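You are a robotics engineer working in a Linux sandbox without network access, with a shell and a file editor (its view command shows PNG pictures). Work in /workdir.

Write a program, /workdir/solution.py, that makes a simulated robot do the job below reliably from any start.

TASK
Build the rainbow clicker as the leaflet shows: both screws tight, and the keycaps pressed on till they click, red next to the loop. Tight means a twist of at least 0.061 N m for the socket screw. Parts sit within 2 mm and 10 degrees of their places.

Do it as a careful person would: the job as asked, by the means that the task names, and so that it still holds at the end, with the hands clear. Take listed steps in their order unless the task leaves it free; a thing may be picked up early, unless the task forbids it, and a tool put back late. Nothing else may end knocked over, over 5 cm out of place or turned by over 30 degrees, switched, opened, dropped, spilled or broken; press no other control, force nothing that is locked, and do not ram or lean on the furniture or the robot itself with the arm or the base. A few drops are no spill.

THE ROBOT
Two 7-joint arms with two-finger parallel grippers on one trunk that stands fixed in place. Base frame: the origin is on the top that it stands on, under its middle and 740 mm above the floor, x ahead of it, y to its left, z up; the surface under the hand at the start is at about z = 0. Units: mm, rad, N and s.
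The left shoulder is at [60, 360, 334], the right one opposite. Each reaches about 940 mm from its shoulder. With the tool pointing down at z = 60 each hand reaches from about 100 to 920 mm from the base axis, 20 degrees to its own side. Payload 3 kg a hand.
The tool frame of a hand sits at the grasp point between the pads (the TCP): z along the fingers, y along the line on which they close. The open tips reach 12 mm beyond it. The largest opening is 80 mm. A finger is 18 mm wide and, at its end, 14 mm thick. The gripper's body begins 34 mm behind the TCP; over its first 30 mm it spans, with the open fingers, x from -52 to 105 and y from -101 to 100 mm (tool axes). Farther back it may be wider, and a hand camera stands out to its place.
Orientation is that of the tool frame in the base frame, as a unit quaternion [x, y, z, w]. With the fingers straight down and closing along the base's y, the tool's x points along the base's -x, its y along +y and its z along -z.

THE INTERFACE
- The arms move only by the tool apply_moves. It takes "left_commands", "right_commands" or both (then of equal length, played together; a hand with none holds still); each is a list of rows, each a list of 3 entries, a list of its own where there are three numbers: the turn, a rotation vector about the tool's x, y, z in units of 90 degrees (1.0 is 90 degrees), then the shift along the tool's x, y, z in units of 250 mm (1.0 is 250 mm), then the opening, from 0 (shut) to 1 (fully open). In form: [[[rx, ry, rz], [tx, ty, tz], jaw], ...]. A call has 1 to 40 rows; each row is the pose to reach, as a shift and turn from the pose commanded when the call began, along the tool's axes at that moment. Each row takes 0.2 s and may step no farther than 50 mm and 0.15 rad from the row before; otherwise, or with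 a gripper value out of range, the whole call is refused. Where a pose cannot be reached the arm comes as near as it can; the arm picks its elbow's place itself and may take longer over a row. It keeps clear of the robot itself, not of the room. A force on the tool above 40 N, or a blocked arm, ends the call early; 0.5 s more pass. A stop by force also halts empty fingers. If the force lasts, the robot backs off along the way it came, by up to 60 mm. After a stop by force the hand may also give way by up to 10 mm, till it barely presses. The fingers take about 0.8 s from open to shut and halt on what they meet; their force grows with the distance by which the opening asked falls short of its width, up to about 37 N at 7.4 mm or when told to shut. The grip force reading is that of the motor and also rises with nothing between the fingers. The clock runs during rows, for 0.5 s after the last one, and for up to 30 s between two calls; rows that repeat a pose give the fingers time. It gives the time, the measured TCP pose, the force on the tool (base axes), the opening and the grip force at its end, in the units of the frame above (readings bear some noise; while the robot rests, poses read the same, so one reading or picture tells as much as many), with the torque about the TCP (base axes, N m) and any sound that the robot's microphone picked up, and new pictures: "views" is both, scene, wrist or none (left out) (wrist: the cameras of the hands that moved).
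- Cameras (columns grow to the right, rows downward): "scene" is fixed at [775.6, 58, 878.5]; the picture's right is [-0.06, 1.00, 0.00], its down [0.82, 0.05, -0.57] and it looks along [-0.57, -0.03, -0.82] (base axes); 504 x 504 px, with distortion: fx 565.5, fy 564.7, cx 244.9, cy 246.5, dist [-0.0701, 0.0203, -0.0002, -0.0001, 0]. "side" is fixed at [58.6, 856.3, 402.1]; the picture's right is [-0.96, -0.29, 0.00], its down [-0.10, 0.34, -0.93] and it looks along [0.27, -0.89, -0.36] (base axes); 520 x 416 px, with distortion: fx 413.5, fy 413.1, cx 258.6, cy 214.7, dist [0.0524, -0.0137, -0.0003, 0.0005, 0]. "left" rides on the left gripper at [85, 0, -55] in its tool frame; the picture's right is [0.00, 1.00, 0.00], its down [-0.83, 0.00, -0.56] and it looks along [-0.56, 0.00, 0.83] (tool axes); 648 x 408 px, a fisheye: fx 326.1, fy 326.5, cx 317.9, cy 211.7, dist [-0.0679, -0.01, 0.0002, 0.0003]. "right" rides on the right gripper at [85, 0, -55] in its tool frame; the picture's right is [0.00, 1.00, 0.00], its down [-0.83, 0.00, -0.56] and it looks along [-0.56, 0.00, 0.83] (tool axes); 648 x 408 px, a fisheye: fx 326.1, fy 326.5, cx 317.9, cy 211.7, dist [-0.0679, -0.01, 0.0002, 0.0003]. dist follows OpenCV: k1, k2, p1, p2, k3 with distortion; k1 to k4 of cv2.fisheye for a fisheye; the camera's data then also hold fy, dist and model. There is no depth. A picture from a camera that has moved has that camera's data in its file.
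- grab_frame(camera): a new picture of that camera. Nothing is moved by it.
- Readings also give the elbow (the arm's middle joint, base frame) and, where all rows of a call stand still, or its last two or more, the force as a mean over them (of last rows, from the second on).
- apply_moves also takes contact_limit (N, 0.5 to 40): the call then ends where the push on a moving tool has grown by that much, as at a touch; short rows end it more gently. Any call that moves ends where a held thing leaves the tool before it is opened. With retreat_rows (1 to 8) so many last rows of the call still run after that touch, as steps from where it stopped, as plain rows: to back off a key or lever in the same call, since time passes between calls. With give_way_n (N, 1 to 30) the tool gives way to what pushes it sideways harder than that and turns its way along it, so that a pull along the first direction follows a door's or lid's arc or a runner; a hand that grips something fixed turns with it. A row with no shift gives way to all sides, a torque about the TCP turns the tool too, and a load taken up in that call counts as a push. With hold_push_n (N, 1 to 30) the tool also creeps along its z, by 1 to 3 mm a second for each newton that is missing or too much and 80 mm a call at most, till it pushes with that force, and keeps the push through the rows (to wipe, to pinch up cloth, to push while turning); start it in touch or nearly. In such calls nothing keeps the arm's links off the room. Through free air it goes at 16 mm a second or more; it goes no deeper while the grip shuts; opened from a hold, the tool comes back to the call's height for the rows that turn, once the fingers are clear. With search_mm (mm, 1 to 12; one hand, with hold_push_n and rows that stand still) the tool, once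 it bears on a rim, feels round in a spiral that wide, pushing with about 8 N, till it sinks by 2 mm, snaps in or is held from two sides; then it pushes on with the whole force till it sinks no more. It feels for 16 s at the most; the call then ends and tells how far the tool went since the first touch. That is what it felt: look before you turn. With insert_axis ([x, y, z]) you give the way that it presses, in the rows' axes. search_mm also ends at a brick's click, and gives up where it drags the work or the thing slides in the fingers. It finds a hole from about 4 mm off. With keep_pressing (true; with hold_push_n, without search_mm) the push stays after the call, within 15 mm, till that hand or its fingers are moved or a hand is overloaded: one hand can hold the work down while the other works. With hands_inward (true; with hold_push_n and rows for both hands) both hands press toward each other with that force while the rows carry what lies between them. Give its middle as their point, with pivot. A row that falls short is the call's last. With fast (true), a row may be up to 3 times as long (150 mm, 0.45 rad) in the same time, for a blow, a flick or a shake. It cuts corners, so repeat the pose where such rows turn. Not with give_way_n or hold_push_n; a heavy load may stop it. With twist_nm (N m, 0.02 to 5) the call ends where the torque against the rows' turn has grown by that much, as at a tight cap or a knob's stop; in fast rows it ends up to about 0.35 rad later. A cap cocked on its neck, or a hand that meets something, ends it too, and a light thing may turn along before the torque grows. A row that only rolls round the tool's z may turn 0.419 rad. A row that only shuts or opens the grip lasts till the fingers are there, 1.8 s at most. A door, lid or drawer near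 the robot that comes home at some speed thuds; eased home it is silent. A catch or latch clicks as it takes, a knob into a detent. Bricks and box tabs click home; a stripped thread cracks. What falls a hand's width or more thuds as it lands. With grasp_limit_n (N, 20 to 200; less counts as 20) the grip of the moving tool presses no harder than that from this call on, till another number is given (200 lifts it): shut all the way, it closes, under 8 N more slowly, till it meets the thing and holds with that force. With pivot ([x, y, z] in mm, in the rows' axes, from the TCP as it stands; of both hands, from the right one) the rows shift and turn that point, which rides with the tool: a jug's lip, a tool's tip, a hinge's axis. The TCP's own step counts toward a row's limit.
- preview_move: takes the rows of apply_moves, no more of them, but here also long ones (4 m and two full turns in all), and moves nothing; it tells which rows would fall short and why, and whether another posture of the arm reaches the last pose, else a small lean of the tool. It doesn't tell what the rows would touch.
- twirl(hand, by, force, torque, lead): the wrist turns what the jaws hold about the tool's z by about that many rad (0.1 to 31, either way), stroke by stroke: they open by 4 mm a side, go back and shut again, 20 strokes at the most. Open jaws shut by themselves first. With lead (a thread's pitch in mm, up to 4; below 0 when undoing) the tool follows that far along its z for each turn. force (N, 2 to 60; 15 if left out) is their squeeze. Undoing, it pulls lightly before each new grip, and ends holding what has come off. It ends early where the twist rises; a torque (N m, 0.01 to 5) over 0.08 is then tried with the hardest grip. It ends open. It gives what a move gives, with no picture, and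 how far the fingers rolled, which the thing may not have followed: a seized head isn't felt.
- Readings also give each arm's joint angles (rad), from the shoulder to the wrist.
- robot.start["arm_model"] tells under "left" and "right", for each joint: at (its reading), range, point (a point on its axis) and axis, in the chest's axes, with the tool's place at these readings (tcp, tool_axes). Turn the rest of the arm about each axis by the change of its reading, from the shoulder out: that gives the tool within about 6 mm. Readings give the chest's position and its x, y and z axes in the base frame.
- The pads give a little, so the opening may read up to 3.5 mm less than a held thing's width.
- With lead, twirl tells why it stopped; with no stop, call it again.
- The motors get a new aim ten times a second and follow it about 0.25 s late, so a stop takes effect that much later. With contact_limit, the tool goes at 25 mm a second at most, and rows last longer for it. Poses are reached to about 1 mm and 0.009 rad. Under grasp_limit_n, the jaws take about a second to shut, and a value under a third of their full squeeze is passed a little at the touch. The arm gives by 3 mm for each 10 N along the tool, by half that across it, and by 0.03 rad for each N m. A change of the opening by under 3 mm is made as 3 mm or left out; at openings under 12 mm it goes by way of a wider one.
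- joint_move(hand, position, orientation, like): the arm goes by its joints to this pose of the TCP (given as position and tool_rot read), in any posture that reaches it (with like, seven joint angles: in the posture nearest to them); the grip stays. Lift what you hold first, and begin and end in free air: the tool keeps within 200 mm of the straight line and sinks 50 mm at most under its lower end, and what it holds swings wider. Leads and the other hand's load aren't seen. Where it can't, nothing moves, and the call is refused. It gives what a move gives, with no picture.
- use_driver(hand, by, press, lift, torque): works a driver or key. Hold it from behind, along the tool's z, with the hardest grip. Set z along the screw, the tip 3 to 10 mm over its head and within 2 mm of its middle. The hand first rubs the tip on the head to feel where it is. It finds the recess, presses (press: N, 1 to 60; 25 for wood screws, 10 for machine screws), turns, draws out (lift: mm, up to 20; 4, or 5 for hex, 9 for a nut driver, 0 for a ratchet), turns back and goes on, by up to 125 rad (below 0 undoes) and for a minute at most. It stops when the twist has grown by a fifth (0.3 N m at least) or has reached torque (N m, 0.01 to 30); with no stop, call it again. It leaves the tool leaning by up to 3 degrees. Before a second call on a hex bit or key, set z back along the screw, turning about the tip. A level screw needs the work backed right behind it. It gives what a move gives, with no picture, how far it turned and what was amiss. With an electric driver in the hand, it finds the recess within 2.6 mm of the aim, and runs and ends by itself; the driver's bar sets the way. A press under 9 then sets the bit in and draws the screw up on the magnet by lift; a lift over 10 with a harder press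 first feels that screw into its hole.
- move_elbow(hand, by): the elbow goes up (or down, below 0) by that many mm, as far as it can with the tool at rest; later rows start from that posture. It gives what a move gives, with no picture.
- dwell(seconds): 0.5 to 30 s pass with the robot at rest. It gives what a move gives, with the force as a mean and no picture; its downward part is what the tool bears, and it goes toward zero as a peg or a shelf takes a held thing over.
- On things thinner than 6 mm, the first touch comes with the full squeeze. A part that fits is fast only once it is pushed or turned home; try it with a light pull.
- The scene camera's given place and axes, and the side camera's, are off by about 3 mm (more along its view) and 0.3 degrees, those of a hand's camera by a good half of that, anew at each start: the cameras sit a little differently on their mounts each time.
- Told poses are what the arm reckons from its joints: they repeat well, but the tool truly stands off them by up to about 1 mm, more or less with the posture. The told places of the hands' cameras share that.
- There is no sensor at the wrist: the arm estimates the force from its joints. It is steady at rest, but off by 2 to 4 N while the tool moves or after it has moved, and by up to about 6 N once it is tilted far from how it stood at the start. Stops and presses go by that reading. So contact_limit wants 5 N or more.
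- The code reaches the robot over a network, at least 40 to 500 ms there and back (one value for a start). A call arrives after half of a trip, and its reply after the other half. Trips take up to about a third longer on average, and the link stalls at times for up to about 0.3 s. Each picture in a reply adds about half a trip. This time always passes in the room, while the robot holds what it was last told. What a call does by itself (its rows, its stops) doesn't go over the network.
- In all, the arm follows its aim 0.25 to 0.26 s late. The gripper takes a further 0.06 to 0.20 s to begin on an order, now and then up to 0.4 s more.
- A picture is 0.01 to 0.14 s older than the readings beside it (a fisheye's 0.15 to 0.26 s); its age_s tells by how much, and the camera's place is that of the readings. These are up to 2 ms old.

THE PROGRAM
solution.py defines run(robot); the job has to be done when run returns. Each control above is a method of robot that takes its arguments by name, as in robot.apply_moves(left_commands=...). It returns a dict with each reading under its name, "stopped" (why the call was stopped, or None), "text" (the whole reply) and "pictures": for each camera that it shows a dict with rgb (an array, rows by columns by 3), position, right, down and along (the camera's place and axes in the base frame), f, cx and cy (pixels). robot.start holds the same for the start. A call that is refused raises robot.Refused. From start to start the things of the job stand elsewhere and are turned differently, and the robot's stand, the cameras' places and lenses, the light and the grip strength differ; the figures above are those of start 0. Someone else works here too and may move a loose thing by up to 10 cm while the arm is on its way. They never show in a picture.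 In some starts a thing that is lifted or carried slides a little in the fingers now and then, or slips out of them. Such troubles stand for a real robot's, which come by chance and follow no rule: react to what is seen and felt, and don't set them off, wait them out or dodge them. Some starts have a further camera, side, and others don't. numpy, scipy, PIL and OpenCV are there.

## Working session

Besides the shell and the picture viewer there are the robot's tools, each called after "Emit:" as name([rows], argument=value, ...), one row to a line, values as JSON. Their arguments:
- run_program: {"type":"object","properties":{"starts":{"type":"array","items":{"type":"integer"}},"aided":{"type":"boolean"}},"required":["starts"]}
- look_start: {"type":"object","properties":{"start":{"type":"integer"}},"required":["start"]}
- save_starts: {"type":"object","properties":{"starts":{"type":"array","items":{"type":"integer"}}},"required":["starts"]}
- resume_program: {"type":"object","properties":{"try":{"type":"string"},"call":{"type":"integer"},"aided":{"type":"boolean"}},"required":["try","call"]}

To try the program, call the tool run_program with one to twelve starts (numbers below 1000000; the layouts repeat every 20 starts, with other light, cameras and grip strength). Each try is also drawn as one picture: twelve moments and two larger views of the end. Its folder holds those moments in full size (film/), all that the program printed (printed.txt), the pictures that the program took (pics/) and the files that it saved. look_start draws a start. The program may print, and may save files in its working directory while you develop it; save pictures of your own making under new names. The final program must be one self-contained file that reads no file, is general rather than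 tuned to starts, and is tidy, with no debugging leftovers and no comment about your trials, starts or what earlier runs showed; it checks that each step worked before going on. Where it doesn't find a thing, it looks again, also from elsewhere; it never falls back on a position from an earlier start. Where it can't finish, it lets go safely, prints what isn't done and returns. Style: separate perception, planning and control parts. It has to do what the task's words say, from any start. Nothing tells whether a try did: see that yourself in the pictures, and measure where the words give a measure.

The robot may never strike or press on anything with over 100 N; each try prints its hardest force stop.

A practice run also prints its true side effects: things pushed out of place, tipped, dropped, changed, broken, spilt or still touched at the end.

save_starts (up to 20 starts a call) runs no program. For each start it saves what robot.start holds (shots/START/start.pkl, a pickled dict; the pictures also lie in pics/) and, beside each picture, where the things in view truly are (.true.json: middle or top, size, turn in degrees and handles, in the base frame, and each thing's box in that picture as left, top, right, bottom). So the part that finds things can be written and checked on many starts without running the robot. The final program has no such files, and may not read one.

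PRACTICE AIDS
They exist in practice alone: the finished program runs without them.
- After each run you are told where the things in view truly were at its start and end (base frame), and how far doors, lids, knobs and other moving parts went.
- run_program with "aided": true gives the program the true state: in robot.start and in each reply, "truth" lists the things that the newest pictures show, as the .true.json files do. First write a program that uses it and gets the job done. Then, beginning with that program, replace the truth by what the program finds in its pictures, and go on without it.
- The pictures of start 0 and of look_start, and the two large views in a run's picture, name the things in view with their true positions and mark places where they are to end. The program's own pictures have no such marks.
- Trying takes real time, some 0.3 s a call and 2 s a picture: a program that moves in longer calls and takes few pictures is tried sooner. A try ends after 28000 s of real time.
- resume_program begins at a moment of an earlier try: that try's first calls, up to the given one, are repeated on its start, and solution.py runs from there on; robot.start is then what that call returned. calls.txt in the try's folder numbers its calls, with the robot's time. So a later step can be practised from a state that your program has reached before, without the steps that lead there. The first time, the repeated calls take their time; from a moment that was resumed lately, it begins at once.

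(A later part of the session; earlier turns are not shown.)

```bash
cd /workdir && cat src/7_job.py src/8_steps.py
```

```text
# ======================================================================================
# The job: finding things
# ======================================================================================

# Camera places (for the left hand) and tilts from which the whole table is seen.
SURVEY = [(400, 400, 380, 34), (270, 300, 370, 42), (270, 150, 370, 48), (400, 110, 380, 32)]


class Scout:
    """Takes the cameras round the table and keeps the model of the room up to date."""

    def __init__(self, robot):
        self.arms = {hand: Arm(robot, hand) for hand in HANDS}
        chest = Pose(robot.start["chest position"], turn(turn_vector(np.transpose(robot.start["chest axes"]))))
        self.chains = {hand: Chain(robot.start["arm_model"][hand], chest) for hand in HANDS}
        self.world = self.handling = self.pilot = self.loop_side = None
        self.dead_ends, self.surveys = [], 0

    def survey_poses(self, hand):
        """The poses of a survey; each later survey looks from somewhat elsewhere."""
        stray = min(self.surveys, 1) * leaning(2.4 * self.surveys)[:, 0]
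        for x, y, z, tilt in SURVEY:
            axes = tool_axes(0.3 * stray[1], tilt * DEG)
            yield Pose([x, y * SIDE[hand], z] + 30 * stray - axes @ CAMERA_PLACE, axes)

    def first_survey(self):
        for arm in self.arms.values():
            above = raised(arm.pose, 345)
            arm.follow([between(arm.pose, above), between(above, parking(arm.hand))])
        views = []
        for hand in ("left", "right"):
            for pose in self.survey_poses(hand):
                self.arms[hand].move(pose)
                views.append(self.arms[hand].look())
            if hand == "left":
                self.arms[hand].move(parking(hand))
        self.surveys += 1
        return views

    def survey(self):
        views = []
        for hand in sorted(HANDS, key=lambda hand: hand != self.pilot.active):
            for pose in self.survey_poses(hand):
                with suppress(NoWay):
                    views.append(self.view([Option(0, hand, [pose], 80.0)], "the table"))
        self.surveys += 1
        return views

    def view(self, options, what):
        return self.pilot.take(options, f"see {what}")[1].look()

    def fit_kit(self, views, plate, case, height_slack):
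        """Measures the kit and the cameras; gives the kit's frame and the top plate's pose."""
        (plate, case), mounts = calibrate(views, [PLATE, case_shape()], [plate, case], height_slack)
        kit = Pose([*case.p[:2], (case.p[2] - CASE_HEIGHT + plate.p[2] - PLATE_REST[2]) / 2], leaning(case.yaw))
        for hand, arm in self.arms.items():
            own = [view for view in views if view.hand == hand]
            arm.mount, arm.gains = mounts[hand], arm.gains * white_balance(own, kit)
            for view in own:
                arm.corrected(view)
        return kit, Pose([*plate.p[:2], kit.p[2] + PLATE_REST[2]], plate.R)

    def furnish(self, world, plate, views, active):
        """Takes up a new model of the room, with the parts that the views show."""
        world.parts = [Part(TOP_PLATE, plate, measured=True, flat=True)]
        planner = Planner(self.chains, world)
        self.world, self.handling, self.pilot = world, Handling(planner), Pilot(self.arms, planner, active)
        for kind in STOCK:
            self.note(kind, sightings(views, kind, world))

    def feel_case(self, hand):
        """How much higher than it looks a hand feels the top of the case to be."""
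        option, arm = self.pilot.take(self.handling.touches(self.world.case.p, [hand], 12.0), "touch the case")
        arm.settle(option.poses[1].shifted(UP * 3), tolerance=1)
        arm.press(6)
        error = arm.lowest - self.world.case.p[2]
        arm.nudge(UP * 25)
        return error

    def learn_table(self):
        views = self.first_survey()
        plate = spot_plate(views, 18)
        if plate is None:
            raise Setback("cannot find the kit")
        plate = search(views, PLATE, [plate], lattice(*[np.arange(-4, 5)] * 2, np.arange(-8, 9, 2)))[0]
        kit, plate = self.fit_kit(views, plate, plate @ Pose(UP * CASE_HEIGHT - PLATE_REST), 50)
        scenery = find_leaflet(views, kit), find_cloths(views, kit)
        self.furnish(World(kit, *scenery), plate, views, "right")
        for hand in ("right", "left"):
            for yaw, tilt in np.array([(0, 0), (-80, 10), (0, 40), (90, 0), (170, 10)]) * DEG:
                with suppress(NoWay):
                    views.append(self.view(self.handling.overviews(hand, -SIDE[hand] * yaw, tilt), "the kit"))
        kit, plate = self.fit_kit(views, plate, self.world.case, 50)
        self.world.move_kit(kit)
        self.world.move_case(kit.shifted(UP * CASE_HEIGHT))
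        errors = []
        for hand in ("left", "right"):
            with suppress(NoWay):
                errors.append(self.feel_case(hand))
        rise = UP * np.mean([error for error in errors if abs(error) < 2.8] or [0])
        kit, plate = self.fit_kit(views, plate.shifted(rise), self.world.case.shifted(rise), 0.02)
        self.furnish(World(kit, *scenery), plate, views, self.pilot.active)
        self.loop_side = loop_side(views, self.world.case)

    def note(self, kind, seen):
        """Takes the likeliest of the sightings and of the known loose parts of a kind as its parts."""
        parts = self.world.loose(kind)
        for place, backing in seen:
            if all(norm((place - part.place)[:2]) > 14 for part in parts):
                backing *= 0.6 ** sum(other is kind and norm(place - at) < 14 for other, at in self.dead_ends)
                parts.append(Part(kind, kind.posed(place, np.eye(3)), backing))
        others = [part for part in self.world.parts if part not in parts]
        missing = STOCK.get(kind, 1) - sum(part.kind is kind for part in others)
        spare = 2 if missing and kind in (SWITCH, SCREW) else 0
        self.world.parts = others + sorted(parts, key=lambda part: -part.backing)[:missing + spare]

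    def locate(self, kind):
        """Finds a loose part of a kind and measures how it lies."""
        for attempt in range(4):
            if kind is DRIVER and not self.world.loose(kind):
                self.world.parts.append(Part(kind, self.world.holder, 0.5, flat=True))
            if attempt:
                self.note(kind, sightings(self.survey(), kind, self.world))
            for _ in range(6):
                part = max(self.world.loose(kind), key=lambda part: part.backing, default=None)
                if part and self.examine(part):
                    return part
        raise Lost(f"cannot find the {kind.name}")

    def examine(self, part):
        """Looks at a part from close by. If it is not there, notes what is to be seen round about."""
        kind, place, views = part.kind, part.place, []
        while len(views) < 4:
            views.append(self.view(self.handling.looks(place, views, [part]), f"the {kind.name}"))
            if len(views) < (2 if kind.faces else 3):
                continue
            (pose, score), flat = refit(views, kind, part.pose) if part.flat else (None, 0), True
            if score > kind.convincing:
                break
            seen = sightings(views[-2:], kind, self.world, place, 140)
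            near = [at for at, _ in seen if norm((at - place)[:2]) < 30]
            if near:
                pose, score, flat = fit_part(views, kind, min(near, key=lambda at: norm(at - place)), self.world)
            if not near or score < kind.convincing / 2 or (flat and score > kind.convincing + 0.1):
                break
        if score > kind.convincing:
            part.backing = part.backing if part.measured else max(part.backing, 1.0)
            part.pose, part.flat, part.measured = pose, flat, True
            return True
        self.dead_ends.append((kind, place))
        self.world.parts.remove(part)
        self.note(kind, [(at, 0.8 * backing) for at, backing in seen if backing > 0.35])
        return False


# ======================================================================================
# The job: taking parts and putting them down
# ======================================================================================

# Where to try, in this order, round a place at which something does not go in.
PROBES = np.vstack([np.zeros(3), ring(1, 0, 4)[[0, 2, 1, 3]], ring(2, 0, 2), square(2, 0)])


class Handler(Scout):
    """Takes parts, measures how they sit in the fingers, and puts them down."""

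    def __init__(self, robot):
        super().__init__(robot)
        self.fees = {}

    @property
    def loaded(self):
        """The arm that holds a part, if any."""
        return next((arm for arm in self.arms.values() if arm.load), None)

    def fetch(self, kind, tasks):
        """Takes a part in the hold that its tasks need, laying it down on the way if it lies badly."""
        self.fees = self.handling.fees(kind, tasks)
        arm = self.loaded
        if arm:
            fee = self.handling.least_cost(tasks(arm.hand, arm.load))
            if arm.load.chances > 0 and fee < min(self.fees.values(), default=np.inf) + 50:
                return arm
            self.put_down(arm)
        if not self.fees:
            raise NoWay(f"neither hand can bring the {kind.name} to its place")
        for _ in range(5):
            part = self.locate(kind)
            try:
                grasps = self.handling.final_grasps(part, self.fees) if part.ready else []
                option, arm = self.pilot.take(grasps, f"take the {kind.name}", 110 if kind in STOCK else np.inf)
            except NoWay:
                if part.ready and kind not in STOCK:
                    raise
                self.shift(part)
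            else:
                self.pick(part, option, arm)
                part.chances = 2
                return arm
        raise Setback(f"cannot get the {kind.name} to lie well")

    def shift(self, part):
        """Takes a part in any hold and puts it down where it lies better."""
        grasps, part.backing = self.handling.interim_grasps(part), 0.7 * part.backing
        for _ in range(6):
            try:
                option, arm = self.pilot.take(list(itertools.islice(grasps, 20)), f"get at the {part.kind.name}")
            except NoWay:
                continue
            self.pick(part, option, arm)
            return self.put_down(arm)
        raise NoWay(f"cannot get at the {part.kind.name}")

    def pick(self, part, option, arm):
        kind, (above, grasp) = part.kind, option.poses
        view = arm.look()
        seen, score = refit([view], kind, part.pose)
        if view.sees(part.place) and score < 0:
            self.handling.failures.append(grasp)
            raise Setback(f"the {kind.name} is no longer where it was")
        if part.ready and grasp.R[2, 2] < -0.97 and kind not in (SCREW, DRIVER) and score > kind.convincing / 2:
            above, grasp, part.pose = (seen @ part.pose.inverse @ pose for pose in (above, grasp, part.pose))
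        arm.move(above)
        arm.settle(grasp)
        if kind is SCREW and part.flat:
            arm.press(2.5)
            part.pose = part.pose.shifted(UP * np.clip(arm.lowest - self.world.floor(part.place), -1.5, 1.5))
            arm.nudge(0.5 * UP)
        arm.grip(0.0)
        part.backing, part.measured, part.flat, part.chances = 2.0, False, False, 0
        if not 2.5 < arm.width < option.opening - 3:
            self.handling.failures.append(grasp)
            raise Setback(f"missed the {kind.name}")
        arm.load, part.held = part, squeezed(kind, arm.pose.inverse @ part.pose)
        arm.move(above, reach=10)

    def put_down(self, arm):
        """Frees a hand: the screwdriver goes back in its holder, the plate on its rest, the others on a free spot."""
        part = arm.load
        if part.kind is DRIVER:
            with suppress(NoWay):
                return self.stow(arm)
        if part.kind is TOP_PLATE:
            options = self.handling.homings(arm.hand, part)
        else:
            options = self.handling.releases(arm.hand, part, round(arm.width), self.fees)
        option, _ = self.pilot.take(options, f"lay the {part.kind.name} down")
        arm.settle(option.poses[1].shifted(3 * UP), tolerance=1.5)
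        arm.press(4)
        return self.let_go(arm)

    def stow(self, arm):
        """Stands the screwdriver in its holder."""
        driver, holder = arm.load, self.world.holder
        option, _ = self.pilot.take(self.handling.homings(arm.hand, driver), "reach the holder")
        view = arm.look()
        self.measure_hold(driver, [view])
        seen = align([view], HOLDER, sweep([view], HOLDER, holder, 9), LEVEL)
        if edge_share([view], HOLDER, seen) > 0.55:
            holder = seen
        home = Pose(holder.p, option.poses[1].R @ driver.held.R)
        self.feel_in(arm, home.shifted(UP * 10) @ driver.held.inverse, depth=HOLDER_HEIGHT - 6, spread=1.5)
        arm.press(12)
        self.let_go(arm, rise=50)
        driver.pose, driver.flat = home, True

    def let_go(self, arm, rise=28.0):
        part, arm.load = arm.load, None
        part.pose, part.held = arm.pose @ part.held, None
        arm.grip(max(arm.width + 9, 16))
        arm.nudge(UP * rise)
        return part

    def measure_hold(self, part, views):
        """Measures a held part in the last of some views, and rules it out of them all."""
        kind, pose = part.kind, fit_hold(views[-1], part.kind, part.held)
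        if pose is None:
            raise BadHold(f"the {kind.name} has slid in the fingers")
        part.held = views[-1].tool.inverse @ pose
        for view in views:
            view.cover(kind.boxes(view.tool @ part.held, 0.5))

    def feel_in(self, arm, tool, depth, spread):
        """Lowers the held part by `depth` into its seat, trying a little aside where it meets the rim."""
        mouth = tool.p[2] + depth
        for offset in spread * PROBES:
            arm.settle(tool.shifted(tool.levelled().R @ offset + UP * (depth + 1.5)))
            for level in sorted({mouth - min(depth, 3), tool.p[2]}, reverse=True):
                arm.press(arm.pose.p[2] - level + 1)
                if arm.pose.p[2] > level + 1.4:
                    break
            else:
                return
            arm.nudge(UP * (mouth + 2 - arm.pose.p[2]))
        self.handling.failures.append(tool)
        raise Setback(f"the {arm.load.kind.name} does not go in")

    def recover(self, setback):
        """Gets the hands off the table after a setback, and takes note of what they have lost or run into."""
        if isinstance(setback, Bump) and self.pilot:
            self.handling.failures += self.pilot.latest[:2]
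        for arm in self.arms.values():
            if arm.load and arm.width > 2:
                if arm.load.chances > 0 and isinstance(setback, NoWay):
                    self.handling.handicaps[arm.hand] += 100
                arm.load.chances -= 2 if isinstance(setback, (BadHold, NoWay)) else 1
                arm.nudge(UP * 15)
            elif arm.load:
                part = self.let_go(arm, rise=15)
                part.pose = part.kind.standing(part.pose, self.world.floor(part.place))
            elif arm.pose.p[2] < 150:
                if arm.opening == 0:
                    arm.grip(max(arm.width + 8, 14))
                arm.nudge(UP * 30)


# ======================================================================================
# The job: the steps of the leaflet
# ======================================================================================

# Heights above the top of the case.
SWITCH_SEAT, CAP_SEAT = -5.0, 11.0
LOOSE_SCREW, TIGHT_SCREW = -0.3, -4.5
SOCKET_DEPTH = 3.5
DRIVEN_TIP = TIGHT_SCREW + 16.8 - SOCKET_DEPTH
# The least twist that the arm can tell from its own friction, well above what makes a screw tight (N m).
FIRM_TWIST = 0.25


class Job(Handler):
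    """Builds the clicker step by step, checking each step."""

    def measure_case(self, views):
        shape = clicker_shape(self.world.parts, self.world.surface)
        case = align(views, shape, sweep(views, shape, self.world.case), LEVEL, (2, 2, 1.5))
        if edge_share(views, shape, case) < 0.35:
            raise Setback("the case is not where it was")
        self.world.move_case(case)

    def aim(self, arm, tasks, asides=(0,)):
        """Brings the held part over its task and measures both there; gives the tool's poses for the task."""
        part = arm.load
        option, _ = self.pilot.take(tasks(arm.hand, part), f"bring the {part.kind.name} to its place")
        seats = [self.world.case.inverse @ pose @ part.held for pose in option.poses[1:]]
        views = []
        for aside in asides:
            if aside:
                arm.move(option.poses[0] @ Pose([0, aside, 0]))
            views.append(arm.look())
        self.measure_hold(part, views)
        self.measure_case(views)
        return [self.world.case @ seat @ part.held.inverse for seat in seats]

    def sits(self, views, kind, seat):
        """Whether the views show a part of this kind in a seat."""
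        pose = self.world.case @ seat
        if kind is TOP_PLATE:
            seen, score = refit(views, kind, pose)
        else:
            shape = Shape(standing_out(kind, BASE, self.world.surface - seat.p[2]), pitch=kind.shape.pitch)
            seen = align(views, shape, pose, LEVEL)
            score = agreement(views, shape, seen)[0]
        return score > 0.7 * kind.convincing and norm(seen.p - pose.p) < 2

    def confirm(self, part, seat, views):
        """Checks by eye, from up to four sides, that a part sits in a seat, and takes note of it."""
        while not (views and self.sits(views[-1:], part.kind, seat)):
            if len(views) == 4:
                return False
            views.append(self.view(self.handling.looks(part.place, views, [part]), f"the {part.kind.name}"))
        part.seat, part.pose = seat, self.world.case @ seat
        self.note(part.kind, [])
        return True

    def build_in(self, insert, seat, kind):
        """Puts a part in a seat. One that was lost over the seat may sit in it already."""
        for part in self.world.loose(kind):
            over = not part.measured and norm((part.pose.p - self.world.case(seat.p))[:2]) < 8
            if over and self.confirm(part, seat, []):
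                return
        arm = insert(kind, seat)
        if not self.confirm(self.let_go(arm), seat, [arm.look()]):
            raise Setback(f"the {kind.name} does not sit in its place")

    def insert_switch(self, kind, seat):
        tasks = partial(self.handling.placings, seat, 28)
        arm = self.fetch(kind, tasks)
        self.feel_in(arm, *self.aim(arm, tasks), depth=5, spread=1.2)
        return arm

    def insert_plate(self, kind, seat):
        tasks = partial(self.handling.placings, seat, 26)
        arm = self.fetch(kind, tasks)
        tool, = self.aim(arm, tasks, (-45, 45))
        arm.move(tool.shifted(UP * 20))
        self.feel_in(arm, tool, depth=5, spread=1.2)
        return arm

    def insert_screw(self, kind, seat):
        """Sets a screw's tip in its hole in the plate, through which it drops when let go."""
        tasks = partial(self.handling.placings, raised(seat, PLATE_SEAT), 12)
        arm = self.fetch(kind, tasks)
        tool, = self.aim(arm, tasks, (10,))
        arm.move(tool.shifted(UP * 12))
        self.feel_in(arm, tool.shifted(-UP * 3), depth=3, spread=0.7)
        return arm

    def insert_cap(self, kind, seat):
        """Presses a keycap on its stem till it clicks, or till the fingers slide down its sides."""
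        tasks = partial(self.handling.placings, seat, 24)
        arm = self.fetch(kind, tasks)
        tool, = self.aim(arm, tasks)
        for offset in PROBES[:5]:
            arm.settle(tool.shifted(tool.levelled().R @ offset + UP * 5))
            arm.load.clicked = arm.press_till_click(4)
            if arm.load.clicked or arm.pose.p[2] < tool.p[2] - 2:
                return arm
            arm.nudge(UP * 4)
        self.handling.failures.append(tool)
        raise Setback(f"the {kind.name} does not click")

    def measure_tip(self, arm, tool, spot):
        """Sets the driver's tip down on a spot of the plate to feel its height, then measures it there by eye."""
        driver = arm.load
        arm.settle(tool.shifted(spot + UP * 9 - tool(driver.held.p)), tolerance=2)
        for _ in range(3):
            height = arm.pose.p[2]
            arm.press(6.5)
            if height - arm.pose.p[2] < 5:
                break
        driver.held = arm.pose.inverse @ along_sight(arm.pose @ driver.held, arm.pose(CAMERA_PLACE), spot[2])
        arm.nudge(UP * 3.5)
        view = arm.look()
        driver.held = view.tool.inverse @ fit_tip(view, view.tool @ driver.held)
        view.cover(DRIVER.boxes(view.tool @ driver.held, 0.5))
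        arm.nudge(UP * 13)
        self.measure_case([view])

    def stroke(self, arm, start, angle):
        """Sets the driver in, turns it and comes back. Gives the tip's height and whether the screw stood firm."""
        tip = arm.load.held.p
        arm.settle(start, tolerance=0.4)
        arm.nudge(-UP * 7, pace=2.5)
        if start.p[2] - arm.pose.p[2] > 6.6:
            raise Setback("the key misses the screw")
        firm = (arm.spin(tip, strides(0, angle, 0.28), twist_nm=FIRM_TWIST)
                and arm.spin(tip, strides(0, 0.5, 0.1), twist_nm=FIRM_TWIST))
        height = self.world.case.inverse(arm.pose(tip))[2]
        # A key that is wedged in its socket lifts the work with it; a wiggle lets that drop.
        back = [0, 0] + firm * [-0.06, -0.12, -0.18, -0.09, 0, 0.06, 0.12, 0]
        back += list(strides(0, -arm.turned_from(start), 0.42))
        arm.spin(tip, back, rises=np.minimum(3.5 * np.arange(1, len(back) + 1), 7))
        return height, firm

    def tighten(self, x):
        """Turns a screw till it is down and has stood firm against two strokes."""
        tasks = partial(self.handling.strokes, [x, 0, DRIVEN_TIP])
        screw, = [part for part in self.world.seated(SCREW) if part.seat.p[0] == x]
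        arm = self.fetch(DRIVER, tasks)
        poses = self.aim(arm, tasks)
        sixths, socket = len(poses) - 1, self.world.case.inverse @ poses[0] @ arm.load.held
        self.measure_tip(arm, poses[0], self.world.case([x - 13 * np.sign(x), 0, PLATE_SEAT]))
        tool = self.world.case @ socket @ arm.load.held.inverse
        arm.move(tool.shifted(UP * 14))
        lowest, firm, misses = [DRIVEN_TIP + LOOSE_SCREW - TIGHT_SCREW], 0, 0
        while firm < 2:
            start = tool.shifted(0.8 * PROBES[misses % 5] + UP * (lowest[-1] + 5 - DRIVEN_TIP))
            height, stood = self.stroke(arm, start, stroke_angle(sixths))
            misses += height > lowest[-1] + 1.5
            lowest.append(np.clip(height, DRIVEN_TIP, lowest[-1]))
            firm += stood and height < DRIVEN_TIP + 2.5
            if firm < 2 and len(lowest) > 28 // sixths and lowest[-28 // sixths] - lowest[-1] < 0.3:
                self.handling.failures.append(tool)
                raise Setback("the screw does not turn")
        screw.seat = Pose([x, 0, TIGHT_SCREW])
        arm.load.chances = 2
        arm.nudge(UP * 20)

    def return_driver(self):
        if self.loaded:
            self.stow(self.loaded)
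        for _ in range(3):
            driver = self.locate(DRIVER)
            if driver.ready:
                return
            self.shift(driver)
        raise Setback("the screwdriver does not stay in its holder")

    def fit_cap(self, kind):
        """Presses a keycap on; if it has not clicked while it was held, once more with the fingertips."""
        if not self.world.seated(kind):
            self.build_in(self.insert_cap, Pose([-self.loop_side * POCKETS[CAPS.index(kind)], 0, CAP_SEAT]), kind)
        cap, = self.world.seated(kind)
        if not cap.clicked:
            top = cap.pose(2 * kind.middle)
            option, arm = self.pilot.take(self.handling.touches(top, HANDS, 4.0), f"press the {kind.name}")
            arm.settle(option.poses[1].shifted(UP * 4), tolerance=1)
            cap.clicked = arm.press_till_click(3)
            arm.nudge(UP * 25)
        if not cap.clicked:
            cap.seat, cap.measured, cap.flat = None, True, True
            raise Setback(f"the {kind.name} does not click")

    def steps(self):
        yield "finding the kit", self.learn_table
        for number, x in enumerate(POCKETS, 1):
            yield f"switch {number}", partial(self.build_in, self.insert_switch, Pose([x, 0, SWITCH_SEAT]), SWITCH)
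        yield "the top plate", partial(self.build_in, self.insert_plate, Pose(UP * PLATE_SEAT), TOP_PLATE)
        for number, x in enumerate(SCREW_HOLES, 1):
            yield f"screw {number}", partial(self.build_in, self.insert_screw, Pose([x, 0, LOOSE_SCREW]), SCREW)
        for number, x in enumerate(SCREW_HOLES, 1):
            yield f"tightening screw {number}", partial(self.tighten, x)
        yield "putting the screwdriver back", self.return_driver
        for kind in CAPS:
            yield f"the {kind.name}", partial(self.fit_cap, kind)

    def attempt(self, step, patience=14):
        """Does a step, trying anew after each setback as long as the patience lasts."""
        if self.handling:
            self.handling.handicaps = dict.fromkeys(HANDS, 0)
        while True:
            try:
                return step()
            except Setback as setback:
                self.recover(setback)
                patience -= setback.weight
                if patience <= 0:
                    raise

    def withdraw(self):
        """Puts down whatever is still held and takes the hands clear."""
        if self.loaded:
            self.put_down(self.loaded)
        if self.pilot:
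            self.pilot.park()

    def build(self):
        steps = list(self.steps())
        try:
            while steps:
                self.attempt(steps[0][1])
                steps.pop(0)
            print("The clicker is built.")
        except Setback as setback:
            print(f"Gave up: {setback}. Not done: {', '.join(name for name, _ in steps)}.")
        try:
            self.attempt(self.withdraw, patience=6)
        except Setback as setback:
            print(f"The hands are not clear: {setback}.")


def run(robot):
    Job(robot).build()
```

```bash
cd /workdir && cat dev/hooks.py dev/rs.py dev/g.sh dev/t.sh dev/sm.py; ls runs | tail -15; ls dev
```

```text
# ---- practice hooks
import pickle, time, sys, traceback
np.set_printoptions(precision=2, suppress=True, linewidth=200)
_log = open('log.txt', 'w'); _S = dict(t=0., n=0, truth=None, t0=time.time(), job=None)
def log(*a): print(f"{_S['t']:6.1f}", *[round(float(x), 2) if isinstance(x, (float, np.floating)) else x for x in a], file=_log, flush=True)
def P(p): return f"{p.p.round(2)} y{p.yaw/DEG:.1f} t{p.tilt/DEG:.1f}" if p else None
def hook(cls, name):
    def deco(f):
        g = getattr(cls, name) if cls else globals()[name]
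        w = lambda *a, **k: f(g, *a, **k)
        setattr(cls, name, w) if cls else globals().__setitem__(name, w)
    return deco
@hook(Arm, 'play')
def _(f, s, *a, **k):
    r = f(s, *a, **k); _S['t'] = s.reply['time_s']
    if (r and 'torque' not in r) or s.reply.get('heard'): log('   STOP' if r else '   HEARD', s.hand, r and r.split('hand): ')[-1].split('; the comm')[0], s.reply.get('heard'), s.reading('contact_force'), s.width)
    return r
@hook(Arm, 'look')
def _(f, s):
    if _S['t'] - _S.get('begun', 1e9) > 520: raise TimeoutError
    v = f(s); v.n = _S['n']; _S['n'] += 1; v.truth = _S['truth'] = s.reply.get('truth'); w = _S['job'].world
    pickle.dump(dict(pic=v.picture, hand=s.hand, p=s.pose.p, R=s.pose.R, width=s.width, mount=s.mount, gains=s.gains, truth=v.truth, t=_S['t'],
                     kit=w and (w.kit.p, w.kit.R), case=w and (w.case.p, w.case.R), q=s.joints, held=s.load and (s.load.kind.name, s.load.held.p, s.load.held.R)), open(f'v{v.n:03d}.pkl', 'wb'))
    return v
@hook(Arm, 'can_pass')
def _(f, s, poses):
    g = s.robot.preview_move; box = []
    class Spy:
        Refused = s.robot.Refused
        def preview_move(_, **k):
            try: box.append(g(**k))
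            except Exception as e: box.append(dict(text=repr(e))); raise
            return box[-1]
    real = s.robot; s.robot = Spy()
    try: r = f(s, poses)
    finally: s.robot = real
    if not r: log('   preview no', s.hand, P(poses[-1]), len(poses[::-(len(poses) // 20 + 1)]), box[-1]['text'].split('(', 1)[-1][:90].replace('\n', ' ').replace('the arm would meet the ', ''))
    return r
@hook(Arm, 'change_posture')
def _(f, s, target, q):
    q0 = s.joints; r = f(s, target, q); _S['t'] = s.reply['time_s']; log('   posture', s.hand, r, q0, q, s.joints); return r
@hook(Pilot, 'take')
def _(f, s, options, what, *x):
    t = time.process_time(); o, a = f(s, options, what, *x); t = time.process_time() - t
    if not what.startswith(('see the kit', 'park', 'see the table')) or t > 3: log('  take', what, o.hand, f'c{o.cost:.0f}', P(o.poses[-1]), a.joints.round(1), f'cpu{t:.1f}')
    return o, a
@hook(Scout, '__init__')
def _(f, s, robot): f(s, robot); _S['job'] = s
_old = Setback.__init__
def _new(s, *a): _old(s, *a); log('SETBACK', *a, f"v{_S['n']-1}")
Setback.__init__ = _new
def T(kind, place):
    nm = {'switch': 'key switch', 'screw': 'socket screw', 'screwdriver': 'hex screwdriver', 'top plate': 'top plate'}.get(kind.name, 'keycap')
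    ts = [t for t in _S['truth'] or [] if t['name'] == nm]
    if not ts: return ''
    t = min(ts, key=lambda t: norm(place - t['centre'])); return f"TRUE {(t['centre'] - place).round(1)} y{t['yaw']} t{t['tilt']}"
def C(kind, pose): return pose(UP * (kind.corners[:, 2].max() + kind.corners[:, 2].min()) / 2)
@hook(None, 'fit_part')
def _(f, views, kind, place, world):
    r = f(views, kind, place, world); log('  fit', kind.name, [v.n for v in views], P(r[0]), f's{r[1]:.2f}', r[2], T(kind, C(kind, r[0]))); return r
@hook(Scout, 'learn_table')
def _(f, s):
    f(s); log('kit', P(s.world.kit), ' '.join(f'{p.kind.name[:3]}{p.place[:2].round()}{p.backing:.2f}' for p in s.world.parts))
_last = {}
@hook(None, 'align')
def _(f, views, shape, pose, *a, **k):
    r = f(views, shape, pose, *a, **k); fr = sys._getframe(2).f_code.co_name
    fr = sys._getframe(3).f_code.co_name if fr == 'refit' else fr
    if fr not in ('fit_part', 'examine', '<listcomp>', 'fit_plate', 'fit_driver'):
        kind = next((k for k in [SWITCH, SCREW, TOP_PLATE, DRIVER] + CAPS if k.shape is shape), None)
        log('   ', fr, f'v{views[-1].n}', 'd', ((r.p - pose.p) @ views[-1].tool.levelled().R), (pose.twist_to(r)[3:] / DEG).round(1), f'ag{agreement(views, shape, r)[0]:.2f} es{edge_share(views, shape, r):.2f}', T(kind, C(kind, r)) if kind else '')
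        pickle.dump((views[-1].n, fr, shape.solids, shape.marks, shape.pitch, r.p, r.R), open('fits.pkl', 'ab'))
    return r
@hook(None, 'fit_driver')
def _(f, v, e):
    r = f(v, e); log('    fit_driver', f'v{v.n}', r and ((r.p - e.p) @ v.tool.levelled().R, (e.twist_to(r)[3:] / DEG).round(1), T(DRIVER, C(DRIVER, r)))); return r
@hook(Arm, 'press')
def _(f, s, depth):
    z = s.pose.p[2]; r = f(s, depth); log('    press', depth, 'went', z - s.pose.p[2], 'to', s.pose.p[2] - _S['job'].world.kit.p[2], s.reading('contact_force'), s.width); return r
@hook(Arm, 'grip')
def _(f, s, o):
    f(s, o)
    if o == 0: log('    grip', s.width, s.reading('contact_force'), s.reading('finger_force'))
KINDS = {k.name: k for k in [SWITCH, SCREW, TOP_PLATE, DRIVER] + CAPS}
def enc(x):
    if isinstance(x, Kind): return ('K', x.name)
    if isinstance(x, (Pose, Box, Part, World)): return ('O', type(x).__name__, {k: enc(v) for k, v in vars(x).items()})
    return [enc(v) for v in x] if isinstance(x, list) else x
def dec(x):
    if isinstance(x, tuple) and x[0] == 'K': return KINDS[x[1]]
    if isinstance(x, tuple) and x[0] == 'O': o = object.__new__(globals()[x[1]]); vars(o).update({k: dec(v) for k, v in x[2].items()}); return o
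    return [dec(v) for v in x] if isinstance(x, list) else x
@hook(Job, 'attempt')
def _(f, s, step, **k):
    n = _S['step'] = _S.get('step', -1) + 1; arg = getattr(step, 'args', [''])[-1]
    _S['t'] = max(a.reply['time_s'] for a in s.arms.values())
    log('STEP', n, getattr(step, 'func', step).__name__, getattr(arg, 'name', arg), f"real {time.time() - _S['t0']:.0f}")
    if s.world: pickle.dump(dict(step=n, t=_S['t'], world=enc(s.world), loop=s.loop_side, active=s.pilot.active, arms={h: (a.mount, a.gains, a.opening, bool(a.load)) for h, a in s.arms.items()}), open(f's{n}.pkl', 'wb'))
    _S['begun'] = _S['t']
    try: return f(s, step, **k)
    except Exception as e:
        log('GIVEUP', repr(e)); _S['begun'] = 1e9; _S['bad'] = _S.get('bad', 0) + 1; print('GIVEUP', n)
        if not isinstance(e, (Setback, TimeoutError)): log(traceback.format_exc())
        if _S['bad'] > 2: raise SystemExit
        for _ in range(3):
            with suppress(Setback):
                s.recover(None)
                if s.loaded: s.put_down(s.loaded)
                break
RESUME = None
@hook(Job, 'steps')
def _(f, s):
    steps = list(f(s))
    if RESUME:
        d = pickle.loads(RESUME[0]); s.world = dec(d['world']); s.loop_side = d['loop']; s.surveys = 1; _S['step'] = d['step'] - 1
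        pl = Planner(s.chains, s.world); s.handling, s.pilot = Handling(pl), Pilot(s.arms, pl, d['active'])
        for h, (m, g, o, l) in d['arms'].items():
            a = s.arms[h]; a.mount, a.gains, a.opening = m, g, o; a.load = next(p for p in s.world.parts if p.held) if l else None
        steps = steps[d['step']:RESUME[1]]
    return steps
@hook(None, 'run')
def _(f, robot):
    try: f(robot)
    except BaseException as e: log(traceback.format_exc()); print('CRASH', repr(e)[:150])
@hook(Scout, 'feel_case')
def _(f, s, hand):
    r = f(s, hand); log('  felt', hand, r, 'case z', s.world.case.p[2]); return r
@hook(None, 'loop_side')
def _(f, views, case):
    log('  loop', [round(edge_share(views, LOOP, case @ Pose([111 * side, 0, 0])), 2) for side in (-1, 1)]); return f(views, case)
@hook(Arm, 'spin')
def _(f, s, tip, angles, **k):
    c = _S['job'].world.case; a = c.inverse(s.pose(tip)); F = s.reading('contact_force'); y = s.pose; t = s.reading('torque')[2]
    r = f(s, tip, angles, **k)
    if 'twist_nm' in k: log('    spin', a.round(1), F[2], '->', c.inverse(s.pose(tip)).round(1), s.reading('contact_force').round(), 'tw', t, s.reading('torque')[2], 'by', s.turned_from(y), 'STOP' * r)
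    return r
@hook(Job, 'measure_tip')
def _(f, s, arm, *a):
    h = arm.load.held; f(s, arm, *a); log('    tip', h.p, '->', arm.load.held.p)
@hook(Arm, 'raise_elbow')
def _(f, s):
    q = s.joints; f(s); log('   elbow', q, s.joints)
@hook(Arm, 'press_till_click')
def _(f, s, way):
    r = f(s, way); log('    click', r, 'at', s.pose.p[2] - _S['job'].world.kit.p[2]); return r
# usage: rs.py try step [end]  -> builds solution.py for resuming, prints the call number
import sys,pickle,os
d='/workdir/runs/'+sys.argv[1];raw=open(f'{d}/s{sys.argv[2]}.pkl','rb').read();t=pickle.loads(raw)['t']
open('/tmp/resume.py','w').write(f'RESUME=({raw!r},{sys.argv[3] if len(sys.argv)>3 else None})\n')
os.system('/workdir/build.sh dev/hooks.py /tmp/resume.py '+' '.join(sys.argv[4:]))
L=[l.split() for l in open(d+'/calls.txt') if l[0].isdigit()]
print(t,[l for l in L if abs(float(l[1])-t)<.3])
#!/bin/bash
# g.sh run_start pattern before after [count] [width]
grep -m${5:-1} -B${3:-3} -A${4:-1} -- "$2" /workdir/runs/${1%%:*}_start${1##*:}/log.txt | sed -E 's/ +/ /g; s/\[ /[/g; s/ \]/]/g' | cut -c1-${6:-190}
#!/bin/bash
# t.sh run:start from to [width]
awk -v a=$2 -v b=$3 '{t=$1+0; if(t>m)m=t} m>=a && m<=b' /workdir/runs/${1%%:*}_start${1##*:}/log.txt | sed -E 's/ +/ /g; s/\[ /[/g; s/ \]/]/g; s/ tw .* by//; s/array//g; s/ cpu[0-2]\..//; s/ the / /g' | cut -c1-${4:-130}
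# summary of runs: sm.py 023
import sys,glob,re
for d in sorted(glob.glob(f'/workdir/runs/{sys.argv[1]}*'),key=lambda d:int(d.split('start')[1])):
    out=[];
    for l in open(d+'/log.txt'):
        w=l.split()
        if len(w)>2 and w[1]=='STEP': out.append(f'|{w[2]}'+(f'@{float(w[0]):.0f}' if w[2] in('1','7','10','13','19') else ''))
        elif 'SETBACK' in l and 'way to take' not in l:
            m=l.split('SETBACK')[1].strip();m=re.sub(r'the \w+ arm was stopped: stopped in row \d+ \(\w+ hand\): ','',m);m=re.sub(r'\(the readings.*?\)|; the commanded.*one|the force on the tool passed its limit|the ','',m);(out.append(f'[{m}]') if not any(o.startswith('['+m.rsplit(' v',1)[0]) for o in out[max([i for i,o in enumerate(out) if o[0]=='|']+[0]):]) else out.append('+'))
        elif 'take get at' in l: out.append('g')
        elif 'GIVEUP' in l: out.append('GIVEUP')
        elif 'Error' in l: out.append(l.strip()[:100])
    print(d.split('_')[1],''.join(out))
028_start5
028_start9
029_start0
030_start0
030_start1
030_start10
030_start12
030_start13
030_start15
030_start18
030_start2
030_start4
030_start6
030_start7
030_start8
ba.py
cam.py
census.pkl
census.py
dv.py
ed.py
fv.py
g.sh
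hooks.py
kit.py
lib0.py
mont.py
off.py
rs.py
sm.py
sp.py
t.sh
t1.py
t2.py
t_census.py
t_fit.py
t_plan.py
t_shape.py
t_survey.py
t_sweep.py
x_inspect.py
```

```bash
cd /workdir && dev/g.sh 030:13 "no way to bring" 22 12 1 170; echo ------; dev/g.sh 030:15 "no way to bring" 14 6 1 170
```

```text
 191.4 take see the switch right c0 [432.82 -190. 49.95] y180.0 t150.0 [-0.1 0.5 0.5 2.3 -0. 0.9 0.4] cpu0.1
 197.8 take see the switch right c25 [361.1 -153.57 70.62] y30.0 t165.0 [-0.1 0.2 0.7 2.6 -0.2 0.6 -2.9] cpu0.3
 198.6 fit switch [23, 24] [388.98 -191.18 3.32] y91.0 t0.0 s0.74 True TRUE [0. 0.2 -0.6] y-88.0 t0
 200.6 take take the switch right c21 [388.98 -191.18 22.72] y1.0 t180.0 [0. 0.2 0.3 2.8 -0.5 0.2 -2.3] cpu0.1
 201.4 pick v25 d [-0.32 -0.13 0.] [0. 0. 1.5] ag0.74 es0.81 TRUE [0.3 0.3 -0.6] y-88.0 t0
 205.8 grip 13.0 [1.1 1.3 -1.4] 27.5
 210.5 posture right False [-0.03 -0.58 0.49 2.66 0.3 1.03 -2.95] [1.63 -0.57 -0.89 2.57 -2.73 -0.46 -1.2] [-0.03 -0.58 0.49 2.66 0.3 1.03 -2.95]
 214.6 posture right True [-0.03 -0.58 0.49 2.66 0.3 1.03 -2.95] [-0.51 -0.61 0. 2.4 -0. 1.35 -0.51] [-0.53 -0.61 0.01 2.4 0.01 1.36 -0.53]
 214.6 posture right False [-0.53 -0.61 0.01 2.4 0.01 1.36 -0.53] [1.63 -0.57 -0.89 2.57 -2.73 -0.46 -1.2] [-0.53 -0.61 0.01 2.4 0.01 1.36 -0.53]
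 214.6 posture right False [-0.53 -0.61 0.01 2.4 0.01 1.36 -0.53] [1.46 -0.51 -0.75 2.58 -2.61 -0.38 -1.35] [-0.53 -0.61 0.01 2.4 0.01 1.36 -0.53]
 214.6 posture right False [-0.53 -0.61 0.01 2.4 0.01 1.36 -0.53] [0.08 -0.57 0.89 2.58 2.73 -0.46 -0.24] [-0.53 -0.61 0.01 2.4 0.01 1.36 -0.53]
 215.7 posture right True [-0.53 -0.61 0.01 2.4 0.01 1.36 -0.53] [-0.51 -0.61 0. 2.4 -0. 1.35 -0.51] [-0.53 -0.61 0.01 2.4 0.01 1.35 -0.52]
 215.7 posture right False [-0.53 -0.61 0.01 2.4 0.01 1.35 -0.52] [0.08 -0.57 0.89 2.58 2.73 -0.46 -0.24] [-0.53 -0.61 0.01 2.4 0.01 1.35 -0.52]
 215.7 posture right False [-0.53 -0.61 0.01 2.4 0.01 1.35 -0.52] [0.25 -0.51 0.75 2.58 2.61 -0.38 -0.1] [-0.53 -0.61 0.01 2.4 0.01 1.35 -0.52]
 215.7 posture right False [-0.53 -0.61 0.01 2.4 0.01 1.35 -0.52] [0.08 -0.57 0.89 2.57 2.73 -0.46 -3.38] [-0.53 -0.61 0.01 2.4 0.01 1.35 -0.52]
 216.8 posture right True [-0.53 -0.61 0.01 2.4 0.01 1.35 -0.52] [-0.51 -0.61 0. 2.4 -0. 1.35 -0.51] [-0.53 -0.61 0.01 2.4 0.01 1.35 -0.52]
 216.8 posture right False [-0.53 -0.61 0.01 2.4 0.01 1.35 -0.52] [0.08 -0.57 0.89 2.57 2.73 -0.46 -3.38] [-0.53 -0.61 0.01 2.4 0.01 1.35 -0.52]
 216.8 posture right False [-0.53 -0.61 0.01 2.4 0.01 1.35 -0.52] [0.25 -0.51 0.75 2.58 2.6 -0.38 -3.24] [-0.53 -0.61 0.01 2.4 0.01 1.35 -0.52]
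 216.8 posture right False [-0.53 -0.61 0.01 2.4 0.01 1.35 -0.52] [1.67 -0.56 -0.94 2.58 -2.7 -0.46 1.91] [-0.53 -0.61 0.01 2.4 0.01 1.35 -0.52]
 217.9 posture right True [-0.53 -0.61 0.01 2.4 0.01 1.35 -0.52] [-0.51 -0.61 0. 2.4 -0. 1.35 -0.51] [-0.53 -0.61 0.01 2.4 0.01 1.35 -0.52]
 217.9 posture right False [-0.53 -0.61 0.01 2.4 0.01 1.35 -0.52] [1.67 -0.56 -0.94 2.58 -2.7 -0.46 1.91] [-0.53 -0.61 0.01 2.4 0.01 1.35 -0.52]
 217.9 posture right False [-0.53 -0.61 0.01 2.4 0.01 1.35 -0.52] [1.5 -0.5 -0.79 2.59 -2.57 -0.39 1.76] [-0.53 -0.61 0.01 2.4 0.01 1.35 -0.52]
 217.9 SETBACK found no way to bring the switch to its place v25
 228.7 take lay the switch down right c33 [210.16 120. 15.2] y-180.0 t180.0 [-0.9 -0.7 2.3 2.3 1. 0.6 0.6] cpu4.5
 232.4 press 4 went 3.7 to 11.28 [1.7 0.9 1.4] 13.0
 236.9 take see the switch right c2 [243.41 74.26 52.67] y180.0 t165.0 [-1.2 -0.6 2.3 2.3 1. 0.8 0.4] cpu0.1
 248.2 posture right True [-2.25 1.22 2.3 2.32 -0.81 1.8 0.3] [-0.51 -0.61 0. 2.4 -0. 1.35 -0.51] [-0.51 -0.61 0. 2.4 0. 1.35 -0.51]
 254.2 take see the switch left c2 [254.86 85.71 52.67] y90.0 t165.0 [0.1 0.3 0.8 2.7 -0.7 0.6 -0.] cpu0.2
 255.0 fit switch [26, 27] [209.45 118.74 -4.68] y89.2 t0.0 s0.66 True TRUE [-0.5 0.3 -0.6] y90.0 t0
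 265.5 posture left True [0.3 -0.62 0.67 2.6 0.21 1.25 -0.81] [0.24 -0.57 0.89 2.56 2.74 -0.47 -3.24] [0.27 -0.55 0.88 2.57 2.69 -0.47 -3.19]
 268.4 take take the switch left c0 [209.45 118.74 14.72] y89.2 t180.0 [0.6 0.4 0.6 2.6 2.4 -0.3 -2.8] cpu4.1
 269.2 pick v28 d [-0.13 -0.25 0.] [-0. -0. 0.5] ag0.63 es0.87 TRUE [-0.7 0.4 -0.6] y90.0 t0
 276.0 grip 13.0 [1.7 -0.7 1.5] 28.2
 281.3 posture left False [0.06 -0.52 1.13 2.57 2.62 -0.57 -3.09] [1.23 0.01 -0. 2.14 -0. 0.99 -0.34] [0.06 -0.52 1.13 2.57 2.62 -0.57 -3.09]
 281.3 posture left False [0.06 -0.52 1.13 2.57 2.62 -0.57 -3.09] [-0.51 -0.61 -0. 2.4 -0. 1.35 -0.51] [0.06 -0.52 1.13 2.57 2.62 -0.57 -3.09]
------
 150.8 pick v20 d [0.36 -0.29 0.] [0. -0. 0.3] ag0.77 es0.85 TRUE [-0.6 0.4 -0.3] y130.0 t0
 156.0 grip 12.8 [-2.6 -1.5 2.5] 32.6
 161.7 posture left False [1.23 -0.52 -0.92 2.54 -2.62 -0.54 0.57] [0.97 -0.56 0. 2.7 -0. 1. -0.61] [1.23 -0.52 -0.92 2.54 -2.62 -0.54 0.57]
 161.7 posture left False [1.23 -0.52 -0.92 2.54 -2.62 -0.54 0.57] [-0.51 -0.61 0. 2.4 -0. 1.35 -0.51] [1.23 -0.52 -0.92 2.54 -2.62 -0.54 0.57]
 161.7 posture left False [1.23 -0.52 -0.92 2.54 -2.62 -0.54 0.57] [0.89 -0.12 -0.07 2.29 -0.01 0.97 -0.76] [1.23 -0.52 -0.92 2.54 -2.62 -0.54 0.57]
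 161.7 posture left False [1.23 -0.52 -0.92 2.54 -2.62 -0.54 0.57] [0.02 -0.72 0.88 2.85 -0.24 0.24 -3.58] [1.23 -0.52 -0.92 2.54 -2.62 -0.54 0.57]
 161.7 posture left False [1.23 -0.52 -0.92 2.54 -2.62 -0.54 0.57] [-0.51 -0.61 0. 2.4 -0. 1.35 -0.51] [1.23 -0.52 -0.92 2.54 -2.62 -0.54 0.57]
 161.7 posture left False [1.23 -0.52 -0.92 2.54 -2.62 -0.54 0.57] [0.18 -0.63 0.66 2.82 -0.52 0.2 -3.38] [1.23 -0.52 -0.92 2.54 -2.62 -0.54 0.57]
 161.7 posture left False [1.23 -0.52 -0.92 2.54 -2.62 -0.54 0.57] [0.97 -0.57 0. 2.71 -0. 1. -2.18] [1.23 -0.52 -0.92 2.54 -2.62 -0.54 0.57]
 161.7 posture left False [1.23 -0.52 -0.92 2.54 -2.62 -0.54 0.57] [-0.51 -0.61 0. 2.4 -0. 1.35 -0.51] [1.23 -0.52 -0.92 2.54 -2.62 -0.54 0.57]
 161.7 posture left False [1.23 -0.52 -0.92 2.54 -2.62 -0.54 0.57] [0.88 -0.12 -0.07 2.3 -0.01 0.96 -2.33] [1.23 -0.52 -0.92 2.54 -2.62 -0.54 0.57]
 161.7 posture left False [1.23 -0.52 -0.92 2.54 -2.62 -0.54 0.57] [0.97 -0.56 -0. 2.7 0. 1. 0.96] [1.23 -0.52 -0.92 2.54 -2.62 -0.54 0.57]
 161.7 posture left False [1.23 -0.52 -0.92 2.54 -2.62 -0.54 0.57] [-0.51 -0.61 0. 2.4 -0. 1.35 -0.51] [1.23 -0.52 -0.92 2.54 -2.62 -0.54 0.57]
 161.7 posture left False [1.23 -0.52 -0.92 2.54 -2.62 -0.54 0.57] [0.89 -0.12 -0.08 2.29 -0.01 0.97 0.81] [1.23 -0.52 -0.92 2.54 -2.62 -0.54 0.57]
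 161.7 SETBACK found no way to bring the switch to its place v20
 167.0 posture left False [1.21 -0.53 -0.87 2.51 -2.65 -0.57 0.64] [0.98 0.23 0. 1.85 -0. 1.06 -1.12] [1.21 -0.53 -0.87 2.51 -2.65 -0.57 0.64]
 167.0 posture left False [1.21 -0.53 -0.87 2.51 -2.65 -0.57 0.64] [-0.51 -0.61 0. 2.4 -0. 1.35 -0.51] [1.21 -0.53 -0.87 2.51 -2.65 -0.57 0.64]
 167.0 posture left False [1.21 -0.53 -0.87 2.51 -2.65 -0.57 0.64] [0.87 -0.12 -0.05 2.29 -0.01 0.97 -1.28] [1.21 -0.53 -0.87 2.51 -2.65 -0.57 0.64]
 167.0 posture left False [1.21 -0.53 -0.87 2.51 -2.65 -0.57 0.64] [0.98 0.23 0. 1.85 -0. 1.06 -0.6] [1.21 -0.53 -0.87 2.51 -2.65 -0.57 0.64]
 167.0 posture left False [1.21 -0.53 -0.87 2.51 -2.65 -0.57 0.64] [-0.51 -0.61 0. 2.4 -0. 1.35 -0.51] [1.21 -0.53 -0.87 2.51 -2.65 -0.57 0.64]
 167.0 posture left False [1.21 -0.53 -0.87 2.51 -2.65 -0.57 0.64] [0.87 -0.12 -0.05 2.29 -0.01 0.97 -0.75] [1.21 -0.53 -0.87 2.51 -2.65 -0.57 0.64]
```

```bash
cd /workdir && cat dev/off.py; cat /tmp/t8.py | head -40; head -c 1500 runs/030_start13/calls.txt; grep -i -m5 refus runs/030_start13/calls.txt | cut -c1-400
```

```text
exec(open('/workdir/dev/dv.py').read())
sys.path.insert(0,'/workdir/dev')
from census import census
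def chains(s=0):
    st=pickle.load(open(f'/workdir/shots/{s}/start.pkl','rb'))
    chest=Pose(st["chest position"],turn(turn_vector(np.transpose(st["chest axes"]))))
    return {h:Chain(st["arm_model"][h],chest) for h in HANDS}
KINDS={k.name:k for k in [SWITCH,SCREW,TOP_PLATE,DRIVER]+CAPS}
def dec(x):
    if isinstance(x,tuple) and x[0]=='K': return KINDS[x[1]]
    if isinstance(x,tuple) and x[0]=='O': o=object.__new__(globals()[x[1]]); vars(o).update({k:dec(v) for k,v in x[2].items()}); return o
    return [dec(v) for v in x] if isinstance(x,list) else x
def P(p): return f"{p.p.round()} y{p.yaw/DEG:.0f} t{p.tilt/DEG:.0f}" if p else None
def synth(s):
    T=census()[s];by=lambda n:[t for t in T if n in t['name']]
    d=by('top plate')[0];kit=Pose([*d['centre'][:2],d['centre'][2]+3],leaning(d['yaw']*DEG))@Pose(-PLATE_REST);tb=kit.p[2]-8
    L=by('leaflet');lf=Pose([*kit([0,270,0])[:2],tb],leaning(0,LEAFLET_LEAN))
    if L:
        R=leaning(wrap(L[0]['yaw']*DEG,np.pi/2),LEAFLET_LEAN);lf=Pose(np.array(L[0]['centre'])-R[:,2]*152,R)
    cl=[Box(Pose([*t['centre'][:2],0]),(-90,-90,tb),(90,90,70),3) for t in by('shirt')][:2]
    w=World(kit,lf,cl);w.parts=[Part(TOP_PLATE,kit@Pose(PLATE_REST),measured=True,flat=True),Part(DRIVER,w.holder,measured=True,flat=True)]
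    for nm,ks in(('key switch',[SWITCH]*6),('socket screw',[SCREW]*2),('keycap',CAPS)):
        for t,k in zip(by(nm),ks):
            c=np.array(t['centre']);mid=UP*(k.corners[:,2].max()/2);best=[]
            for h in np.arange(0,360,90 if t['tilt'] in(0,80,100,123,92) else 15):
                R=leaning((t['yaw']+h)*DEG,t['tilt']*DEG,-h*DEG);p=Pose(c-R@mid,R)
                best.append((min(0,Boxes(w.floors+w.fixtures).gap(Boxes(k.boxes(BASE)),p)+1.5),-h,p))
            p=max(best,key=lambda b:b[:2])[2];flat=min(abs(t['tilt']-r) for r in k.rests)<2
            if flat: p=k.standing(p,w.floor(c))
            w.parts.append(Part(k,p,1,True,flat))
    return w,Handling(Planner(chains(s),w))
exec(open('/workdir/dev/off.py').read())
for s,n in ((17,54),(13,30)):
    d=f'/workdir/runs/028_start{s}';w=dec(pickle.load(open(d+'/s2.pkl','rb'))['world']);pl=Planner(chains(s),w)
    x=pickle.load(open(d+f'/v{n:03d}.pkl','rb'));h=x['hand'];st=Pose(x['p'],x['R']);b=hand_body(round(x['width']));room=pl.room(h,litter=LITTER);ch=pl.chains[h]
    print(s,n,x['q'],x['width'],room.gap(b,st),ch.forward(x['q'])[0].twist_to(st))
    for c in list(pl.climbs(h,st,x['q']))[:7]:
        stops=[st,*c];path=[p for a,bb in zip(stops,stops[1:]) for p in between(a,bb,twist=0.3)]
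        q=x['q'];msg='ok'
        for i,p in enumerate(path):
            r=ch.solve(p,q)
            if r is None or ch.spare(r)<0.03 or np.abs(r-q).max()>0.6: msg=f'fail {i}/{len(path)} {q} {r}';break
            q=r
        print('  ',P(c[-1]),msg,round(min(map(base_gap,path))),np.round([room.gap(b,p) for p in path]),round(pl.link_gap(h,q,room)))
    o=Option(0,h,[parking(h)]);print(len(list(pl.routes(o,pl.usual[h],st,x['q'],b))))
1 4.1 s apply_moves
2 5.6 s apply_moves
3 7.3 s apply_moves
4 8.1 s apply_moves
5 9.5 s apply_moves
6 10.3 s apply_moves
7 11.8 s apply_moves
8 12.6 s apply_moves
9 14.0 s apply_moves
10 14.7 s apply_moves
11 18.3 s apply_moves
12 20.0 s apply_moves
13 20.7 s apply_moves
14 22.1 s apply_moves
15 22.9 s apply_moves
16 24.3 s apply_moves
17 25.0 s apply_moves
18 26.4 s apply_moves
19 27.1 s apply_moves
20 32.2 s preview_move
21 34.0 s apply_moves
22 34.7 s apply_moves
23 38.0 s preview_move
24 39.3 s apply_moves
25 43.9 s joint_move
26 44.0 s preview_move
27 46.4 s apply_moves
28 47.1 s apply_moves
29 48.6 s preview_move
30 50.7 s apply_moves
31 55.3 s joint_move
32 55.4 s preview_move
33 57.4 s apply_moves
34 58.1 s apply_moves
35 58.7 s preview_move
36 61.0 s apply_moves
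37 61.8 s apply_moves
38 64.5 s preview_move
39 65.8 s apply_moves
40 70.0 s joint_move
41 70.1 s preview_move
42 72.5 s apply_moves
43 73.3 s apply_moves
44 73.5 s preview_move
45 75.5 s apply_moves
46 80.2 s joint_move
47 80.2 s preview_move
48 81.4 s apply_moves
49 81.4 s preview_move
50 85.4 s apply_moves
51 86.9 s apply_moves
52 87.0 s preview_move
53 89.8 s apply_moves
54 92.1 s apply_moves
55 92.9 s apply_moves
56 94.3 s move_elbow
57 94.4 s preview_move
58 97.3 s apply_moves
59 99.5 s apply_moves
60 100.3 s apply_moves
61 100.4 s preview_move
62 102.7 s apply_moves
63 103.5 s apply_moves
64 103.6 s preview_move
65 105.4 s apply_moves
66 106.1 s apply_moves
67 107.0 s preview_move
68 108.8 s apply_move
```

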